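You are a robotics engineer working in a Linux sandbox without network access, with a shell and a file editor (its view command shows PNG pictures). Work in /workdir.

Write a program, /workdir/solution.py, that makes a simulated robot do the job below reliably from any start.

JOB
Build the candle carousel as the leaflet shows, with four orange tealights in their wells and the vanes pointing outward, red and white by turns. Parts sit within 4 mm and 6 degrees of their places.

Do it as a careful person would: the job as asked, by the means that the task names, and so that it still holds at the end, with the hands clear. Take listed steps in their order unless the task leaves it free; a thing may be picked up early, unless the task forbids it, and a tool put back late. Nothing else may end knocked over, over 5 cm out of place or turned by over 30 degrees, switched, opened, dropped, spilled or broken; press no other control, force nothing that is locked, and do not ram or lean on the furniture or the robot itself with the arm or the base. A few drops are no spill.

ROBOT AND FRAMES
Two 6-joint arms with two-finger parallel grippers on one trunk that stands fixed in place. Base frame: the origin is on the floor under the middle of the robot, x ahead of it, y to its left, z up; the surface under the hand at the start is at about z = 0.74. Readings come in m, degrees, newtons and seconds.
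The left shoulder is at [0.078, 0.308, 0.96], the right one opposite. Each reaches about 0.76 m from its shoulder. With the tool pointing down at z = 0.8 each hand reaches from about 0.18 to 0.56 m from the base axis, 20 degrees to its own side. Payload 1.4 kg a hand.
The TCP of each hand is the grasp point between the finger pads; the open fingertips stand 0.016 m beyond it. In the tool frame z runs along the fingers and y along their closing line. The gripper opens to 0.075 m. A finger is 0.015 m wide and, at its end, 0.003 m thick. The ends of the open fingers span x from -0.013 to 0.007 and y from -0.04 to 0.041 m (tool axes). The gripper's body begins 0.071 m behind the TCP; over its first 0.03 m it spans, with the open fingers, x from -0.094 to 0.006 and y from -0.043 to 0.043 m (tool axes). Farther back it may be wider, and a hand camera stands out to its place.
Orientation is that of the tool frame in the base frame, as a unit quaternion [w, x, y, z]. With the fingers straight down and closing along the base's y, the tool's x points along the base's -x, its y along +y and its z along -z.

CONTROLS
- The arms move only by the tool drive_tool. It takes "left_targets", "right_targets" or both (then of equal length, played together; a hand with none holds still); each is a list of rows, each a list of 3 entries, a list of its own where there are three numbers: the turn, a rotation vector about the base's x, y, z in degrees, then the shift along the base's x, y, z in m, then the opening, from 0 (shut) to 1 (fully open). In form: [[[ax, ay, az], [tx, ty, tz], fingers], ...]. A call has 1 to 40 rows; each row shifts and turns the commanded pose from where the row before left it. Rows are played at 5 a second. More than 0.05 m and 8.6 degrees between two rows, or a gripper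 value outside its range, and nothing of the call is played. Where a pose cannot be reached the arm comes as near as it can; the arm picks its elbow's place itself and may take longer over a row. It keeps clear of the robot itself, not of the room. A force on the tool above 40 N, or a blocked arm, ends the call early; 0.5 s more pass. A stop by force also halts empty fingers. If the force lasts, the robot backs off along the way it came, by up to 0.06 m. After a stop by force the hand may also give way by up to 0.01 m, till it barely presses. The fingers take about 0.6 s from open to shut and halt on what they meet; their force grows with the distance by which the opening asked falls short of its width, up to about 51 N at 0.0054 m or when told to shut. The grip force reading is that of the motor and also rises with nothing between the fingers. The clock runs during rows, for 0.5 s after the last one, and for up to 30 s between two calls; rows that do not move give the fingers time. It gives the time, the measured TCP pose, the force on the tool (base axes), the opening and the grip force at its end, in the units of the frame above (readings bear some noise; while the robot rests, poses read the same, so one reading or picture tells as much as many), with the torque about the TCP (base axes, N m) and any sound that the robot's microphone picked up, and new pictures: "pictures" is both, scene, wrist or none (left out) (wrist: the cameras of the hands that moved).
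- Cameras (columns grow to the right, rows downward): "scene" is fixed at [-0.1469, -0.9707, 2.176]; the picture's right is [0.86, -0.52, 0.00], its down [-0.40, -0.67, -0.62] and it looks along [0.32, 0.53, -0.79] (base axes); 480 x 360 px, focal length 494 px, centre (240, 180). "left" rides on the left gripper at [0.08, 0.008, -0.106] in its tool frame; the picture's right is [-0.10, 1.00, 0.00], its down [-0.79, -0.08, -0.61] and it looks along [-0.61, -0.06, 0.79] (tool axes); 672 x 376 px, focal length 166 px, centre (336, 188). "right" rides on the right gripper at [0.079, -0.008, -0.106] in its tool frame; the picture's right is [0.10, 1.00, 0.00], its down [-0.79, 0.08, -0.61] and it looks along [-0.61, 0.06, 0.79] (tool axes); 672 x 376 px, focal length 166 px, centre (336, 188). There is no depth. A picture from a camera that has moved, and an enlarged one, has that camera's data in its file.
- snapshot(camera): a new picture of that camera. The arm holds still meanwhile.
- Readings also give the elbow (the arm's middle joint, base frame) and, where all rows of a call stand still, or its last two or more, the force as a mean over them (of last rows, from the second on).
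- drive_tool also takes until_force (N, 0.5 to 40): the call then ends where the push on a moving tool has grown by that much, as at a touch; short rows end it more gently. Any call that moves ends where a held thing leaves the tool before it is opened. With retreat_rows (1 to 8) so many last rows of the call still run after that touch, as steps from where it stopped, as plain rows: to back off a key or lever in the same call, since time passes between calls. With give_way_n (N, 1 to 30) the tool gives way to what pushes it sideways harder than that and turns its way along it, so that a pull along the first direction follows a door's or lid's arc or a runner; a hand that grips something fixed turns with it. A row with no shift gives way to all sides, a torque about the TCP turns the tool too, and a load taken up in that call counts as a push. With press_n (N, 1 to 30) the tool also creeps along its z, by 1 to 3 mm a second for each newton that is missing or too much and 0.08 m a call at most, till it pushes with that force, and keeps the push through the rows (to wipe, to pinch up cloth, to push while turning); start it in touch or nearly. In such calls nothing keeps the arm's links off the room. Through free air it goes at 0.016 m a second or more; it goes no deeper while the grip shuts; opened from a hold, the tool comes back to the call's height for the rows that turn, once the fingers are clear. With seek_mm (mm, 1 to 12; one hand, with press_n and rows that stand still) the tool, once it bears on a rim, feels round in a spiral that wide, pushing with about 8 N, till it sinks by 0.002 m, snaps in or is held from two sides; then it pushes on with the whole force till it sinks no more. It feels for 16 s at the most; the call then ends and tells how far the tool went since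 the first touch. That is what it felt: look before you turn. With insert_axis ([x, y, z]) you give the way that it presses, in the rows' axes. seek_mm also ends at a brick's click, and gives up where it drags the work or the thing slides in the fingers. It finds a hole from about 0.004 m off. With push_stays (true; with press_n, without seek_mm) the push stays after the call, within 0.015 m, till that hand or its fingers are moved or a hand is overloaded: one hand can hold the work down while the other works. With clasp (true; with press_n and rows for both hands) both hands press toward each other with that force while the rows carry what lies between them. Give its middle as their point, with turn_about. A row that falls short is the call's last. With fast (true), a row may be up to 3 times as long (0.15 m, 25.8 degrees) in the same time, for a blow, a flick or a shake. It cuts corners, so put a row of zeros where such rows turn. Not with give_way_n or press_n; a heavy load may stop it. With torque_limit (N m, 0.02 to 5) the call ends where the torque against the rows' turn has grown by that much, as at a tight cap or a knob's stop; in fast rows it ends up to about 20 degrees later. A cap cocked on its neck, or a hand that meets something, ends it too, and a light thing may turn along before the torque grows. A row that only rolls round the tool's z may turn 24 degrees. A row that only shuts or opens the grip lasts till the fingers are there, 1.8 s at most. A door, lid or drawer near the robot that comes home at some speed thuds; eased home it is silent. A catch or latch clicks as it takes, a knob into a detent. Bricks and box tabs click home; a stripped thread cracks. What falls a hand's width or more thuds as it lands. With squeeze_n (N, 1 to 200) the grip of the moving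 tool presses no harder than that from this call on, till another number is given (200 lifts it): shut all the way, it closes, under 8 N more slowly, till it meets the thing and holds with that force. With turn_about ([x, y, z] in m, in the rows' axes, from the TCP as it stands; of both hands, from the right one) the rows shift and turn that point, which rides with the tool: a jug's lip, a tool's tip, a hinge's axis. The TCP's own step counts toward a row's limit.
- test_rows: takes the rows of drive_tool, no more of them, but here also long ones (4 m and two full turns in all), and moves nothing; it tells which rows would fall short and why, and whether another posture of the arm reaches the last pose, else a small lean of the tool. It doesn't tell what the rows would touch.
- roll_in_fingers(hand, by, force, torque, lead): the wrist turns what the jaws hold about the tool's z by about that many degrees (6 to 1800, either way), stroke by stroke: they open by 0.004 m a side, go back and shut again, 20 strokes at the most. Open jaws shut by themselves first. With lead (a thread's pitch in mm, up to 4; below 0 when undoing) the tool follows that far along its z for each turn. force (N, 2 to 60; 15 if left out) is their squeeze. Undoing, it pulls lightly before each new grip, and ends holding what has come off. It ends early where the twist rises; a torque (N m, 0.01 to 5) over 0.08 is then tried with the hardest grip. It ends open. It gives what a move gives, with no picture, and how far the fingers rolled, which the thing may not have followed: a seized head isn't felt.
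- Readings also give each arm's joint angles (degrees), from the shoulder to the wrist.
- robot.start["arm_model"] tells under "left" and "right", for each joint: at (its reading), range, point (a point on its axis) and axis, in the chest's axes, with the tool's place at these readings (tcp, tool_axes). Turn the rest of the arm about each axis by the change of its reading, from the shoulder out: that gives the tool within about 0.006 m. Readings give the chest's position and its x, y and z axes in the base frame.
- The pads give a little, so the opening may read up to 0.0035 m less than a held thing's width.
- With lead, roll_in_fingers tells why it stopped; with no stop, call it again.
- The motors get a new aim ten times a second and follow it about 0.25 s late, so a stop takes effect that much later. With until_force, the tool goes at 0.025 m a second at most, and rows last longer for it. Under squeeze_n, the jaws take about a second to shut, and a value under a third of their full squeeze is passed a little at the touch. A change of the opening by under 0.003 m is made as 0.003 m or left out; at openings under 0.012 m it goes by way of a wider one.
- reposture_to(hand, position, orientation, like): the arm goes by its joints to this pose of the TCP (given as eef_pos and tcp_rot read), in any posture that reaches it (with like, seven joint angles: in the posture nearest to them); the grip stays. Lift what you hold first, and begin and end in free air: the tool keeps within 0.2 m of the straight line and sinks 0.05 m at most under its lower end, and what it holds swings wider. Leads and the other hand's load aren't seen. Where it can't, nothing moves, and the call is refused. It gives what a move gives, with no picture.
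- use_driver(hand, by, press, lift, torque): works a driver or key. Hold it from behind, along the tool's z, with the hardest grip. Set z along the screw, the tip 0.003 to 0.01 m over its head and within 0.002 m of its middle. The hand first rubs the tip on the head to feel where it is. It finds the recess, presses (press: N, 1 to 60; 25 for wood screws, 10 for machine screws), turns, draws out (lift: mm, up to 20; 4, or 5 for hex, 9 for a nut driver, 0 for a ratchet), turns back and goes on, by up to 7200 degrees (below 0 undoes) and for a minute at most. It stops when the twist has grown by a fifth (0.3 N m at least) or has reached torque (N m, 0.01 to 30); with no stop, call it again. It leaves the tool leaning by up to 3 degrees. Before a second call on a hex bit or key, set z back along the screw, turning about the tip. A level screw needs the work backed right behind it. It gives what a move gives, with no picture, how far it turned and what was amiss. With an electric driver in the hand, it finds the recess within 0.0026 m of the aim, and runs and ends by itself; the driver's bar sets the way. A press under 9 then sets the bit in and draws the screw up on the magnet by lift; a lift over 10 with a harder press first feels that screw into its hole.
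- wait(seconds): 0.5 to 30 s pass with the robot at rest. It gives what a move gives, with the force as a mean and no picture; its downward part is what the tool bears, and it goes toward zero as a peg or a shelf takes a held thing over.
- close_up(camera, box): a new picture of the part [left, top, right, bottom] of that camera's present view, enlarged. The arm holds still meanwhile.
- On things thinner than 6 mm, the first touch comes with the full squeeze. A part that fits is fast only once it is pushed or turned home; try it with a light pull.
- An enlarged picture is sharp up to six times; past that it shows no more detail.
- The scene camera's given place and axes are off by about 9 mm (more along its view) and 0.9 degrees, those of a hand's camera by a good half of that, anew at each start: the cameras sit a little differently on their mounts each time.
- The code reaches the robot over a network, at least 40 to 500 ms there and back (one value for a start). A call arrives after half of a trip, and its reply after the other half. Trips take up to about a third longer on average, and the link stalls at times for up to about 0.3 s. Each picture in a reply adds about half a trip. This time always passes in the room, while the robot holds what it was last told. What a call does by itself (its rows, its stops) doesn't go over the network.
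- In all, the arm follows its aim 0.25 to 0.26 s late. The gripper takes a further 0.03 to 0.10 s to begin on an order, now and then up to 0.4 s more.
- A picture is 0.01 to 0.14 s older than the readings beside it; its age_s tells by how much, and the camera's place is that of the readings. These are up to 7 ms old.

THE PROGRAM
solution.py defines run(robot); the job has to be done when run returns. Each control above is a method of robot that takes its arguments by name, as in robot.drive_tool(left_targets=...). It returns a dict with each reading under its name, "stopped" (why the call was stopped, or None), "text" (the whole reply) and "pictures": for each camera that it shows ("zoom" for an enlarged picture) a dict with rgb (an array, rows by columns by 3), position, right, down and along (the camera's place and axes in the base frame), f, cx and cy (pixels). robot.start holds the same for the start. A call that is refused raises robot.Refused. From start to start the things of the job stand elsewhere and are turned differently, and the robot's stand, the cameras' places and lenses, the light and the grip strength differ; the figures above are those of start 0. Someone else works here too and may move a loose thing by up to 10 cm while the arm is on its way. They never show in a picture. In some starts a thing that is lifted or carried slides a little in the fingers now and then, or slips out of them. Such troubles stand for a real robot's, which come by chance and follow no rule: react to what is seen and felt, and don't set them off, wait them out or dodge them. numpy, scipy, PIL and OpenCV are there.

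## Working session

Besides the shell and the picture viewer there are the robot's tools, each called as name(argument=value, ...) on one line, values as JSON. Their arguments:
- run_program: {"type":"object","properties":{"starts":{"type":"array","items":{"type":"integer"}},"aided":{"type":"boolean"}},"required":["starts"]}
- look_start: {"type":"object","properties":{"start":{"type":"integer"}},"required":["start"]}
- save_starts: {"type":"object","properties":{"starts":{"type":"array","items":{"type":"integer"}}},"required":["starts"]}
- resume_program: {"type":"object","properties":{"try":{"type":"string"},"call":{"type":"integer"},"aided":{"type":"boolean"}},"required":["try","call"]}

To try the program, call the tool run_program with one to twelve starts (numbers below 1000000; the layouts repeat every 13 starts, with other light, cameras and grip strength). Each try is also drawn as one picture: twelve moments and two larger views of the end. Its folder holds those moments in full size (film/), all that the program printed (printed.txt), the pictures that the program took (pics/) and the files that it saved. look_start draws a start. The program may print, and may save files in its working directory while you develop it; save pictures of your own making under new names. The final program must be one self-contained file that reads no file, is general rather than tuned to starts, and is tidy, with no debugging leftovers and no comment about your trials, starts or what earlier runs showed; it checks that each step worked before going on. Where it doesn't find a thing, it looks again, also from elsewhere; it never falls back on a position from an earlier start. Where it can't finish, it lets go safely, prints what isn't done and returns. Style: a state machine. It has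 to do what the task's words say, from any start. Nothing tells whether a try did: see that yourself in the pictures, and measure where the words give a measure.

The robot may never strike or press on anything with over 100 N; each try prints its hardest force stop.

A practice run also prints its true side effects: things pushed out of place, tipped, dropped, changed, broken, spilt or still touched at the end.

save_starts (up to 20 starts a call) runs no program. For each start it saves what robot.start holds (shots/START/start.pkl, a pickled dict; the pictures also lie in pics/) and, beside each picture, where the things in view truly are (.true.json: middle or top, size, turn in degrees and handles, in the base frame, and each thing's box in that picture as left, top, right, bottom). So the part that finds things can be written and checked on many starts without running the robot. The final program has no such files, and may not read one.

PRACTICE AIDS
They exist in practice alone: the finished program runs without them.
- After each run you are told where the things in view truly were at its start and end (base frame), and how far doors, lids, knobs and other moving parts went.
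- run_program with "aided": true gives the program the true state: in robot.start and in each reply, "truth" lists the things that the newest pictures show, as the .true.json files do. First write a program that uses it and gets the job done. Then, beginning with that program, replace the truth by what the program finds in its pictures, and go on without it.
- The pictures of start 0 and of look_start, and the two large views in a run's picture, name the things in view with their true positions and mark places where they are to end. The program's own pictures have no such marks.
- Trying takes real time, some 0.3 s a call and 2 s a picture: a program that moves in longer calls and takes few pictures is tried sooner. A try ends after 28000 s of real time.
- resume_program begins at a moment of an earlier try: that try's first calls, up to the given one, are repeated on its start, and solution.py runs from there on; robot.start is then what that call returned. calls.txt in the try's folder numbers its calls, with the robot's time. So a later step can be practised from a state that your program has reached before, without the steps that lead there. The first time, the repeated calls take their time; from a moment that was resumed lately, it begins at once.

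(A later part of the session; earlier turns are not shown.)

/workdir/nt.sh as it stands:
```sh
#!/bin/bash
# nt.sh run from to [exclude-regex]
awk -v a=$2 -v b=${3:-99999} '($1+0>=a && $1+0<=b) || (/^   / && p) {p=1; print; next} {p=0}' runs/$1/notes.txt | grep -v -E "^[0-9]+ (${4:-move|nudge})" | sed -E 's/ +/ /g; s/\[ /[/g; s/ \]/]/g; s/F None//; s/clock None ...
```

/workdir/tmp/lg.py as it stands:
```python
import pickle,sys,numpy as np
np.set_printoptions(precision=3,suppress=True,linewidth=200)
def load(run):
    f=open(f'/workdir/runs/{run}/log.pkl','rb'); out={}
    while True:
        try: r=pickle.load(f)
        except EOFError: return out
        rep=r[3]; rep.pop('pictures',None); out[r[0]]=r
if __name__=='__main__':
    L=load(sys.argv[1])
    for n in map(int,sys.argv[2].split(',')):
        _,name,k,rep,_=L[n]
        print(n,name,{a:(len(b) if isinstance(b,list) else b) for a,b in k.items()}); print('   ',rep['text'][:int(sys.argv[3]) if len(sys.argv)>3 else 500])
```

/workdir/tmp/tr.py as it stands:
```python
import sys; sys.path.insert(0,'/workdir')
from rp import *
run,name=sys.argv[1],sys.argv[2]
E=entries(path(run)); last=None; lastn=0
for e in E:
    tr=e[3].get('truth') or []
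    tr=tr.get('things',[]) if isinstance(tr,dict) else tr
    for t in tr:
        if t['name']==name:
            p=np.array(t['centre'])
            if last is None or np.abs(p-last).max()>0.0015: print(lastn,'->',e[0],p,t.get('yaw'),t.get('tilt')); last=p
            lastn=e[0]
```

```bash
cd /workdir && W=170 ./nt.sh 029_start1307 296 430 "surprise|fit|steer|find|settle" | head -150
```

```text
297 move left [0.14 -8.72 10.76 -2. 0.1 0.12] [0.02 -0.2 0.33 -0.32 -0.07 -0.09]
297 state CHECK tealight clock 439.6 real 640 cpu 20
298 measure left base ok sup 0.96 shown 2.67 r 0.14 [0.52 1.67 0.94 0.28 -0.02 0.31]
298 measure left tealight ok sup 1.00 shown 0.90 r 0.18 [3.7 -2.08 -4.12 -0.08 0.27 0.]
299 measure right base ok sup 0.99 shown 2.47 r 0.21 [0.05 0.07 -0.03 0.06 0.07 0.06]
299 measure right tealight ok sup 1.00 shown 0.90 r 0.20 [4.31 2.52 -2.97 -0.64 -0.38 -0.04]
299 seated tealight [0.91 0.09] [0.81 -0.23 0.34 0.01 -0.09 0.] true[590. -44. 767.] d[-8.25 -10.12 0.49] yaw 48.0 tilt 0
299 state CHOOSE tealight  real 642 cpu 20
299 state LOCATE spindle  real 642 cpu 20
300 move right [-26.21 -44.27 -5.34 95.06 16.8 -25.46] [0.16 -0.33 0.38 -0.12 0.01 0.09]
301 move left [-40.75 -9.51 -10.7 22.01 -1.11 -31.01] [-0.02 -0.15 -0.17 -0.06 -0.12 -0.17]
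302 inspect spindle 0 0.55
302 measure left spindle ok sup 0.69 shown 1.06 r 0.28 [-5.52 2.28 5. 0.75 1.86 -0.2]
303 move left [4.28 -0.14 10.7 -21.06 13.9 86.69] [0.03 -0.37 0.26 -0.03 0.19 0.18]
304 measure left spindle NO sup 0.08 shown 1.10 r 0.22 [-2.86 1.29 2.79 0.34 0.14 -0.01]
304 track spindle 0.13 0.12 [-0.78 1.2 2.04 -5.42 3.7 4.5]
304 inspect spindle 0 0.19
304 setback the spindle is not where it was
304 state RECOVER spindle  real 659 cpu 21
306 state CHOOSE spindle clock 459.0 real 661 cpu 21
307 move left [-18.48 0.33 2.46 49.82 -39.75 21.7] [0.02 -0.51 -0.87 -1.72 -0.29 0.33]
308 measure left base NO sup 0.00 shown 0.00 r 0.43 [0. 0. 0. 0. 0. 0.]
308 measure left leaflet NO sup 0.53 shown 1.11 r 0.42 [-0.35 -0.04 -0.3 0. 0.04 0.]
308 measure left vane board NO sup 0.00 shown 0.00 r 0.64 [0. 0. 0. 0. 0. 0.]
308 measure left spindle board NO sup 0.15 shown 4.29 r 0.27 [0.55 0.88 0.03 0.17 -0.12 -0.08]
309 move left [5.28 12.4 -11.94 -37.19 4.99 0.4] [-0.05 0.4 -0.43 0.23 -0.06 -0.04]
310 measure left base NO sup 0.00 shown 0.00 r 0.38 [0. 0. 0. 0. 0. 0.]
310 measure left leaflet NO sup 0.28 shown 0.89 r 0.32 [-3.87 -1.31 -2.38 -0.14 0.51 -0.02]
310 measure left vane board NO sup 0.00 shown 0.00 r 0.61 [0. 0. 0. 0. 0. 0.]
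310 measure left spindle board NO sup 0.07 shown 1.84 r 0.22 [0.16 0.56 -0.12 0.1 -0.06 -0.1]
311 move left [-7.51 -32.43 27.73 -9.64 -17.4 -6.39] [0.41 -0.39 0.17 0.22 0.39 0.28]
312 measure left base NO sup 0.00 shown 0.00 r 0.49 [0. 0. 0. 0. 0. 0.]
312 measure left leaflet ok sup 0.75 shown 1.39 r 0.49 [-1.01 -2.68 0.83 -0.25 0.11 -0.02]
312 measure left vane board NO sup 0.00 shown 0.00 r 0.69 [0. 0. 0. 0. 0. 0.]
312 measure left spindle board NO sup 0.10 shown 3.40 r 0.36 [-0.09 -0.1 0.06 -0.02 0.01 0.01]
313 move left [37.27 -0.68 -16.12 41.95 47.42 15.64] [0.28 -0.15 -0.08 -0.34 0. 0.07]
314 measure left base ok sup 0.98 shown 1.53 r 0.38 [0.25 2.3 -0.18 0.2 0. 0.18]
314 measure left leaflet ok sup 0.69 shown 2.07 r 0.46 [-1.79 0.24 -0.53 -0.07 0.07 0.12]
314 measure left vane board NO sup 0.00 shown 0.00 r 0.49 [0. 0. 0. 0. 0. 0.]
314 measure left spindle board NO sup 0.18 shown 4.26 r 0.42 [-0.01 0. 0.21 0.03 -0. 0.]
315 move left [10.77 0.22 17.48 10.23 -3.42 -83.25] [-0.11 0.32 -0.03 -0.01 -0.1 -0.03]
316 measure left base NO sup 0.00 shown 0.00 r 0.43 [0. 0. 0. 0. 0. 0.]
316 measure left leaflet NO sup 0.00 shown 0.00 r 0.58 [0. 0. 0. 0. 0. 0.]
316 measure left vane board NO sup 0.00 shown 0.00 r 0.58 [0. 0. 0. 0. 0. 0.]
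316 measure left spindle board NO sup 0.09 shown 2.40 r 0.38 [0.57 -1.21 -0.1 -0.14 -0.06 -0.04]
316 state LOCATE spindle  real 692 cpu 22
317 move left [-36.47 22.09 -22.82 -31.6 1.61 -30.79] [-0.03 0.06 -0.35 -0.21 0.16 -0.08]
318 inspect spindle 0 0.0
318 setback the spindle is not where it was
318 state RECOVER spindle  real 697 cpu 22
321 move left [33.15 -15.91 25.66 -3.28 -7.13 44.89] [-0.27 0.17 -0.02 0.06 -0.08 -0.28]
322 measure left base ok sup 0.98 shown 6.58 r 0.30 [0.2 1.43 -0.2 0.04 0.07 0.1]
322 state CHOOSE spindle  real 706 cpu 23
323 move left [-45.03 -17.88 3.4 -8.75 -7.29 57.87] [-0.07 0.38 -0. 0.11 -0.04 -0.22]
324 measure left base NO sup 0.00 shown 0.00 r 0.50 [0. 0. 0. 0. 0. 0.]
324 measure left leaflet NO sup 0.00 shown 0.00 r 0.49 [0. 0. 0. 0. 0. 0.]
324 measure left vane board NO sup 0.00 shown 0.00 r 0.69 [0. 0. 0. 0. 0. 0.]
324 measure left spindle board NO sup 0.13 shown 1.96 r 0.36 [-0.84 -0.56 -0.38 -0.06 0.1 0.01]
325 move left [3.05 31.19 -26.85 12.54 12.36 2.04] [0.02 -0.32 0.67 -0.12 -0.17 0.06]
326 measure left base NO sup 0.00 shown 0.00 r 0.43 [0. 0. 0. 0. 0. 0.]
326 measure left leaflet NO sup 0.00 shown 0.00 r 0.38 [0. 0. 0. 0. 0. 0.]
326 measure left vane board NO sup 0.00 shown 0.00 r 0.66 [0. 0. 0. 0. 0. 0.]
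326 measure left spindle board NO sup 0.27 shown 0.47 r 0.24 [0.66 0.8 0.21 0.1 -0.1 0.06]
327 move left [8.16 -20.62 1.86 5.43 -8.16 -1.67] [0.01 -0.6 0.44 0.44 0.23 -0.23]
328 measure left base NO sup 0.00 shown 0.00 r 0.48 [0. 0. 0. 0. 0. 0.]
328 measure left leaflet NO sup 0.11 shown 0.64 r 0.46 [-1.42 -0.83 -0.79 -0.05 0.14 -0.04]
328 measure left vane board NO sup 0.00 shown 0.00 r 0.66 [0. 0. 0. 0. 0. 0.]
328 measure left spindle board NO sup 0.13 shown 2.98 r 0.39 [-0.7 -0.31 0.03 -0.03 0.08 0.01]
329 move left [11.06 -20.93 15.96 28.72 8.1 -71.02] [-0.11 0.14 -0.16 0.05 -0.06 -0.06]
330 measure left base ok sup 0.96 shown 5.39 r 0.57 [0.04 -0.61 0.26 -0.21 0.1 0.01]
330 measure left leaflet ok sup 0.83 shown 1.05 r 0.67 [0.29 -0.11 0.15 0.03 -0.02 -0.04]
330 measure left vane board NO sup 0.00 shown 0.00 r 0.72 [0. 0. 0. 0. 0. 0.]
330 measure left spindle board NO sup 0.19 shown 3.84 r 0.46 [0.12 -0.19 -0.23 -0.02 -0.01 0.04]
331 move left [17.94 12.1 20.36 -24.76 -9.41 36.29] [0.05 -0.01 0.21 0.06 0.03 -0.07]
332 measure left base ok sup 0.95 shown 4.91 r 0.39 [-0.7 0.57 -0.1 -0.05 0.13 0.05]
332 measure left leaflet ok sup 1.00 shown 0.73 r 0.57 [1.29 -0.27 0.55 -0.02 -0.08 0.03]
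332 measure left vane board NO sup 0.00 shown 0.00 r 0.53 [0. 0. 0. 0. 0. 0.]
332 measure left spindle board NO sup 0.15 shown 0.62 r 0.37 [-0.02 -0.08 -0.16 -0.02 -0. 0.01]
333 move left [-44.54 24.15 -34.21 28.95 -14.59 -70.15] [-0.02 0.32 -0.45 0.01 -0.11 -0.01]
334 measure left base ok sup 0.82 shown 5.66 r 0.60 [-4.42 -3.1 1.23 -0.51 0.48 -0.2]
334 measure left leaflet NO sup 0.00 shown 0.00 r 0.66 [0. 0. 0. 0. 0. 0.]
334 measure left vane board ok sup 0.97 shown 1.15 r 0.81 [-1.21 -0.34 -0.69 0.11 -0.07 -0.3]
334 measure left spindle board NO sup 0.41 shown 0.84 r 0.38 [-0.31 0.23 0.56 -0.02 0.04 0.]
334 state LOCATE spindle  real 735 cpu 24
335 move left [21.1 -0.75 17.64 -55.3 14.07 -2.83] [-0.39 -0.56 -0.2 -0.07 0.47 -0.37]
336 inspect spindle 0 0.0
336 setback the spindle is not where it was
336 state RECOVER spindle  real 743 cpu 25
338 state CHOOSE spindle clock 529.5 real 749 cpu 25
339 move left [7.33 -5.93 -18.48 42.08 -8.75 43.33] [-0.15 -0.12 0.52 -0.21 -0.13 -0.42]
340 measure left base NO sup 0.00 shown 0.00 r 0.43 [0. 0. 0. 0. 0. 0.]
340 measure left leaflet ok sup 0.92 shown 1.09 r 0.51 [-0.08 0.03 -0.09 -0.03 0.02 0.05]
340 measure left vane board NO sup 0.00 shown 0.00 r 0.62 [0. 0. 0. 0. 0. 0.]
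340 measure left spindle board NO sup 0.17 shown 4.20 r 0.32 [0.07 -0.17 -0.04 -0.02 0. -0.01]
340 state LOCATE spindle  real 758 cpu 25
341 move left [-10.81 16.59 -1.83 -25.72 11.92 17.04] [1.11 -4.25 -3.91 -0.44 -3.92 0.84]
342 inspect spindle 0 0.48
342 measure left spindle ok sup 0.74 shown 0.53 r 0.26 [-1.47 -1.29 -9.45 6.83 -12.7 -0.02]
343 move left [-0.64 -0.23 21.53 -39.64 8.82 -74.03] [0.13 -1.21 0.08 0.04 -0.86 0.81]
344 measure left spindle NO sup 0.10 shown 0.69 r 0.21 [2.59 2.21 -17.49 6.11 -9.01 -0.08]
344 track spindle 0.11 0.1 [-2.17 13.07 2.4 -8.76 0.81 3.16]
344 inspect spindle 0 0.35
344 setback the spindle is not where it was
344 state RECOVER spindle  real 778 cpu 26
346 state CHOOSE spindle clock 546.2 real 784 cpu 26
347 move left [10.53 -29.55 20.2 25.46 10.24 -35.56] [0. -0.3 0.21 0.11 0.23 -0.12]
348 measure left base NO sup 0.00 shown 0.00 r 0.55 [0. 0. 0. 0. 0. 0.]
348 measure left leaflet ok sup 0.72 shown 1.07 r 0.56 [-0.89 -1.28 -0.25 -0.1 0.08 -0.03]
348 measure left vane board NO sup 0.00 shown 0.00 r 0.76 [0. 0. 0. 0. 0. 0.]
348 measure left spindle board NO sup 0.44 shown 2.55 r 0.36 [0.1 0.36 -0.54 0.03 0.02 0.03]
348 state LOCATE spindle  real 791 cpu 27
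349 move left [-6.61 33.03 -25.24 -26.38 -22.91 14.42] [-0.04 0.14 0.04 0.17 0.13 -0.01]
350 inspect spindle 0 0.0
350 setback the spindle is not where it was
350 state RECOVER spindle  real 795 cpu 27
353 move left [-9.21 -55.44 21.43 80.01 7.96 62.03] [0.52 -0.23 0.23 -0.27 0.03 0.35]
354 move right [56.16 38.85 -12.6 -49.2 -4.44 27.6] [0.32 0.34 -1.03 -0.03 0.07 0.39]
355 measure right base ok sup 0.97 shown 7.50 r 0.31 [1.32 -0.09 0.28 0.11 -0.09 -0.1]
355 state CHOOSE spindle  real 807 cpu 27
356 move right [-56.86 -39. 13.94 48.86 4.47 -28.14] [0.13 0.12 -0.14 0.08 0.03 0.02]
357 move left [2.06 51.59 -39.1 -29.6 2.57 84.6] [0.04 -0.42 0.49 -0.48 0.12 -0.25]
358 measure left base NO sup 0.00 shown 0.00 r 0.40 [0. 0. 0. 0. 0. 0.]
358 measure left leaflet NO sup 0.14 shown 0.64 r 0.36 [1.2 -0.48 1.02 0. -0.16 -0.06]
358 measure left vane board NO sup 0.00 shown 0.00 r 0.62 [0. 0. 0. 0. 0. 0.]
358 measure left spindle board NO sup 0.52 shown 2.60 r 0.28 [-3.52 -0.23 -1.14 -0.08 0.52 0.23]
359 move left [-5.25 -2.36 25.32 -50.58 -2.56 12.19] [0.01 0.15 -0.01 0.11 0.15 0.19]
360 measure left base NO sup 0.00 shown 0.00 r 0.43 [0. 0. 0. 0. 0. 0.]
360 measure left leaflet NO sup 0.00 shown 0.00 r 0.35 [0. 0. 0. 0. 0. 0.]
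360 measure left vane board NO sup 0.00 shown 0.00 r 0.65 [0. 0. 0. 0. 0. 0.]
360 measure left spindle board NO sup 0.32 shown 1.29 r 0.25 [-0.6 0.87 -0.19 0.11 0.05 0.01]
360 state LOCATE spindle  real 823 cpu 28
361 move left [2.3 4.01 -15.75 15.29 -9.69 -38.18] [0.07 0.06 0.03 0.17 -0.02 0.02]
362 inspect spindle 0 0.79
362 measure left spindle ok sup 0.99 shown 1.40 r 0.19 [-0.61 -1.09 0.83 -0.62 0.34 0.01]
363 move left [5.1 -5.68 1.21 11.97 7.54 -104.38] [0.09 -0.03 0.36 -0.33 0.05 -0.02]
364 measure left spindle ok sup 0.90 shown 1.36 r 0.21 [-4.95 -10.25 0.4 -0.69 -0.06 -11.9]
364 inspect spindle 0.0 0.63
364 measure left spindle ok sup 0.88 shown 1.41 r 0.21 [-0.02 0.03 -0.04 1.19 2.49 -0.14]
364 things 
 spindle [612.53 421.98 822.28] z[0.07 0.02 1.] yaw -172 true[608. 431. 826.] d[4.53 -9.02 -3.72] yaw -100.0 tilt 3
365 state PLAN spindle  real 835 cpu 29
365 plan spindle 0 1.61 0
365 state PICK spindle  real 836 cpu 29
367 move left [-2.27 4.95 5.81 -2.92 -1.32 43.25] [0.14 -0.17 0.5 0.4 0.13 -0.14]
368 measure left spindle ok sup 0.89 shown 1.43 r 0.18 [1.48 -2.45 5.41 -1.67 -2.19 -0.98]
369 move left [-0.98 2.32 -0.49 -4.3 -2.86 -0.07] [-0.07 0.1 -0.2 0.51 0.26 -0.]
370 measure left spindle ok sup 0.85 shown 1.43 r 0.16 [0.46 -0.33 -0.35 -0.19 0.04 -0.28]
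371 move left [0.21 2.91 -2.41 -0.87 -0.38 -0.02] [0.08 0.06 -0.08 0.18 0.05 0.01]
372 nudge [0. -0. 0. 0. -0.51 0.] [-0.02 0.03 -0.02 -0.04 -0.31 0.03] [0 0 0 0 0 0]
372 grasp left spindle err(tool) [-0.34 -0.82 -0.04 -0.18 -0.09 0.18] q [-14.14 48.45 77.66 17.68 83.81 -3.97] G [4.88 -0. 80.04] [-0.64 0. -0.77]
```

```bash
cd /workdir && ./py tmp/tr.py 029_start1307 "spindle board" | head -30; ./py tmp/tr.py 029_start1307 "wooden tree" | head -30; ./py tmp/tr.py 029_start1307 "spindle" | head -40; cat nt.sh; ls runs | tail -15
```

```text
0 -> 0 [0.517 0.305 0.755] -94.0 0
306 -> 307 [0.404 0.295 0.755] -82.0 0
334 -> 335 [0.427 0.274 0.755] -94.0 0
338 -> 339 [0.429 0.27  0.755] -96.0 0
340 -> 341 [0.508 0.324 0.755] -95.0 0
342 -> 343 [0.516 0.347 0.755] -88.0 0
373 -> 374 [0.506 0.342 0.76 ] -86.0 2
375 -> 376 [0.514 0.222 0.771] -104.0 7
0 -> 0 [0.597 0.23  0.787] -94.0 0
306 -> 307 [0.497 0.237 0.787] -82.0 0
334 -> 335 [0.506 0.198 0.787] -94.0 0
338 -> 339 [0.506 0.192 0.787] -96.0 0
340 -> 341 [0.585 0.246 0.787] -95.0 0
342 -> 343 [0.603 0.28  0.787] -88.0 0
373 -> 374 [0.593 0.277 0.794] -86.0 2
375 -> 376 [0.72  0.138 0.772] 178.0 65
0 -> 0 [0.617 0.376 0.826] -94.0 1
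306 -> 307 [0.483 0.382 0.826] -94.0 3
334 -> 335 [0.526 0.339 0.826] -109.0 3
338 -> 339 [0.529 0.332 0.826] -111.0 3
340 -> 341 [0.612 0.392 0.826] -109.0 3
342 -> 343 [0.606 0.431 0.826] -103.0 3
358 -> 359 [0.608 0.431 0.826] -100.0 3
373 -> 374 [0.595 0.427 0.834] -91.0 2
375 -> 376 [0.536 0.002 0.862] -126.0 10
381 -> 382 [0.534 0.008 0.849] -126.0 6
382 -> 383 [0.536 0.007 0.851] -126.0 5
384 -> 385 [0.535 0.009 0.85 ] -127.0 5
385 -> 386 [0.537 0.008 0.849] -127.0 5
387 -> 388 [0.535 0.008 0.848] -127.0 5
394 -> 395 [0.534 0.009 0.84 ] -127.0 4
395 -> 396 [0.535 0.008 0.838] -127.0 4
396 -> 397 [0.535 0.008 0.829] -127.0 3
406 -> 407 [0.536 0.007 0.827] -127.0 3
411 -> 412 [0.537 0.006 0.821] -129.0 2
#!/bin/bash
# nt.sh run from to [exclude-regex]
awk -v a=$2 -v b=${3:-99999} '($1+0>=a && $1+0<=b) || (/^   / && p) {p=1; print; next} {p=0}' runs/$1/notes.txt | grep -v -E "^[0-9]+ (${4:-move|nudge})" | sed -E 's/ +/ /g; s/\[ /[/g; s/ \]/]/g; s/F None//; s/clock None//' | cut -c1-${W:-210}
027_start23
027_start24
027_start25
028_start16
029_start1301
029_start1302
029_start1303
029_start1304
029_start1305
029_start1306
029_start1307
029_start1309
029_start1310
029_start1311
029_start1312
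```

```bash
cd /workdir && cat tmp/tr.py; ./py tmp/lg.py 029_start1307 300,301,303,305,306,307 600; ./py rp.py 029_start1307 302,304 over; ls runs/029_start1307 | head -30; grep -n "spindle" runs/029_start1307/notes.txt | head -20 | cut -c1-220
```

```text
import sys; sys.path.insert(0,'/workdir')
from rp import *
run,name=sys.argv[1],sys.argv[2]
E=entries(path(run)); last=None; lastn=0
for e in E:
    tr=e[3].get('truth') or []
    tr=tr.get('things',[]) if isinstance(tr,dict) else tr
    for t in tr:
        if t['name']==name:
            p=np.array(t['centre'])
            if last is None or np.abs(p-last).max()>0.0015: print(lastn,'->',e[0],p,t.get('yaw'),t.get('tilt')); last=p
            lastn=e[0]
300 drive_tool {'right_targets': 20}
    clock: 444.9
left_eef_pos: [0.5623, -0.0345, 0.8179]
left_tcp_rot: [0.348, 0.226, 0.905, -0.091]
left_wrist_force: [0.7, -0.4, -0.5]
left_wrist_torque: [-0.02, 0.0, 0.01]
left_gripper_width: 0.0466
left_gripper_force: 0.0
left_joint angles: [34.4, 55.5, 0.0, 67.6, 15.0, 93.8, 4.8]
left_elbow: [0.256, 0.166, 1.1099]
right_eef_pos: [0.2856, -0.3589, 1.033]
right_tcp_rot: [0.118, 0.099, 0.988, -0.015]
right_wrist_force: [-2.7, 0.5, -3.4]
right_wrist_torque: [0.01, -0.04, 0.02]
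right_gripper_width: 0.03
right_gripper_force: 0.1
right_joint angles: [-14.3, -10.2, 0.0, 100.9, 75.6, 89.6, -2.9]
right
301 drive_tool {'left_targets': 22}
    clock: 450.1
left_eef_pos: [0.6399, 0.3926, 0.9417]
left_tcp_rot: [0.326, 0.154, 0.925, 0.118]
left_wrist_force: [4.4, 0.7, 0.0]
left_wrist_torque: [0.0, -0.03, 0.0]
left_gripper_width: 0.0466
left_gripper_force: 0.0
left_joint angles: [-6.4, 45.8, 0.0, 56.8, 37.0, 92.6, -26.4]
left_elbow: [0.2681, 0.323, 1.1442]
right_eef_pos: [0.2859, -0.3588, 1.0332]
right_tcp_rot: [0.118, 0.099, 0.988, -0.015]
right_wrist_force: [-1.5, 0.6, -1.6]
right_wrist_torque: [0.04, -0.03, 0.04]
right_gripper_width: 0.03
right_gripper_force: 0.0
right_joint angles: [-14.3, -10.2, 0.0, 100.8, 75.6, 89.6, -2.8]
right_
303 drive_tool {'left_targets': 23}
    clock: 456.0
left_eef_pos: [0.6921, 0.3351, 0.935]
left_tcp_rot: [0.436, -0.518, 0.73, -0.093]
left_wrist_force: [0.7, 0.3, -0.3]
left_wrist_torque: [0.02, 0.04, -0.03]
left_gripper_width: 0.0466
left_gripper_force: 0.0
left_joint angles: [-2.2, 45.3, 0.0, 67.8, 15.9, 106.7, 60.5]
left_elbow: [0.2668, 0.3081, 1.146]
right_eef_pos: [0.2861, -0.3588, 1.0334]
right_tcp_rot: [0.119, 0.099, 0.988, -0.015]
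right_wrist_force: [-2.2, -0.2, -1.7]
right_wrist_torque: [0.03, -0.03, 0.03]
right_gripper_width: 0.03
right_gripper_force: 0.1
right_joint angles: [-14.3, -10.2, 0.0, 100.7, 75.6, 89.6, -2.8]
ri
305 drive_tool {'left_targets': 2}
    clock: 457.9
left_eef_pos: [0.692, 0.3362, 0.9349]
left_tcp_rot: [0.436, -0.518, 0.73, -0.093]
left_wrist_force: [-0.1, -1.2, -0.9]
left_wrist_torque: [0.01, 0.02, 0.04]
left_gripper_width: 0.0466
left_gripper_force: 0.0
left_joint angles: [-2.3, 45.2, 0.0, 67.8, 15.9, 106.7, 60.5]
left_elbow: [0.2668, 0.3081, 1.146]
right_eef_pos: [0.2861, -0.3586, 1.0334]
right_tcp_rot: [0.119, 0.099, 0.988, -0.015]
right_wrist_force: [-1.8, -0.1, -2.1]
right_wrist_torque: [0.0, -0.02, 0.06]
right_gripper_width: 0.03
right_gripper_force: 0.0
right_joint angles: [-14.3, -10.2, 0.0, 100.7, 75.6, 89.6, -2.8]
ri
306 drive_tool {'right_targets': 2}
    clock: 459.0
left_eef_pos: [0.692, 0.3362, 0.9349]
left_tcp_rot: [0.437, -0.518, 0.73, -0.094]
left_wrist_force: [0.3, -0.1, -0.4]
left_wrist_torque: [0.03, -0.01, -0.01]
left_gripper_width: 0.0466
left_gripper_force: 0.0
left_joint angles: [-2.3, 45.2, 0.0, 67.8, 15.9, 106.7, 60.5]
left_elbow: [0.2668, 0.3081, 1.146]
right_eef_pos: [0.2862, -0.3585, 1.0335]
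right_tcp_rot: [0.119, 0.098, 0.988, -0.015]
right_wrist_force: [-1.9, 0.2, -3.1]
right_wrist_torque: [0.02, -0.06, 0.07]
right_gripper_width: 0.03
right_gripper_force: 0.0
right_joint angles: [-14.2, -10.1, 0.0, 100.7, 75.7, 89.6, -2.8]
r
307 drive_tool {'left_targets': 21}
    clock: 464.0
left_eef_pos: [0.5228, 0.362, 0.8902]
left_tcp_rot: [0.092, 0.766, -0.61, 0.18]
left_wrist_force: [3.6, 1.4, 0.8]
left_wrist_torque: [0.03, 0.07, -0.07]
left_gripper_width: 0.0465
left_gripper_force: 0.0
left_joint angles: [-20.7, 45.1, 0.0, 69.4, 64.0, 66.6, 82.5]
left_elbow: [0.254, 0.373, 1.1461]
right_eef_pos: [0.2863, -0.3585, 1.0337]
right_tcp_rot: [0.119, 0.098, 0.988, -0.015]
right_wrist_force: [-1.8, -0.8, -1.8]
right_wrist_torque: [0.0, -0.06, 0.02]
right_gripper_width: 0.03
right_gripper_force: 0.0
right_joint angles: [-14.2, -10.1, 0.0, 100.6, 75.7, 89.6, -2.8]
right_e
SETBACK 304 the spindle is not where it was
calls.txt
cp_0.pkl
cp_112.pkl
cp_114.pkl
cp_120.pkl
cp_135.pkl
cp_173.pkl
cp_175.pkl
cp_181.pkl
cp_191.pkl
cp_217.pkl
cp_219.pkl
cp_225.pkl
cp_235.pkl
cp_24.pkl
cp_262.pkl
cp_265.pkl
cp_297.pkl
cp_299.pkl
cp_304.pkl
cp_306.pkl
cp_316.pkl
cp_318.pkl
cp_322.pkl
cp_334.pkl
cp_336.pkl
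cp_338.pkl
cp_340.pkl
cp_344.pkl
cp_346.pkl
72:51 find spindle board 0.78 [0.52 0.3  0.75]
80:51 find racked spindle 0.48
86:   spindle board [515.04 297.31 755.24] z[-0.  0.  1.] yaw -5 true[517. 305. 755.] d[-1.96 -7.69  0.24] yaw -94.0 tilt 0 
94:   spindle [619.26 368.68 825.5 ] z[0.02 0.02 1.  ] yaw -0 true[617. 376. 826.] d[ 2.26 -7.32 -0.5 ] yaw -94.0 tilt 1 
422:225 measure left spindle ok sup 0.98 shown 1.23 r 0.15 [ 0.1  -1.55  0.99  0.32 -0.5  -0.3 ]
560:299 state LOCATE spindle clock None real 642 cpu 20
563:302 inspect spindle 0 0.55
564:302 measure left spindle ok sup 0.69 shown 1.06 r 0.28 [-5.52  2.28  5.    0.75  1.86 -0.2 ]
566:304 measure left spindle NO sup 0.08 shown 1.10 r 0.22 [-2.86  1.29  2.79  0.34  0.14 -0.01]
567:304 track spindle 0.13 0.12 [-0.78  1.2   2.04 -5.42  3.7   4.5 ]
568:304 inspect spindle 0 0.19
569:304 setback the spindle is not where it was
570:304 state RECOVER spindle clock None real 659 cpu 21
571:306 state CHOOSE spindle clock 459.0 real 661 cpu 21
576:308 measure left spindle board NO sup 0.15 shown 4.29 r 0.27 [ 0.55  0.88  0.03  0.17 -0.12 -0.08]
577:308 find racked spindle 0.0
578:308 find spindle 0.0 [0.5  0.31 0.82]
583:310 measure left spindle board NO sup 0.07 shown 1.84 r 0.22 [ 0.16  0.56 -0.12  0.1  -0.06 -0.1 ]
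584:310 find racked spindle 0.01
589:312 measure left spindle board NO sup 0.10 shown 3.40 r 0.36 [-0.09 -0.1   0.06 -0.02  0.01  0.01]
```

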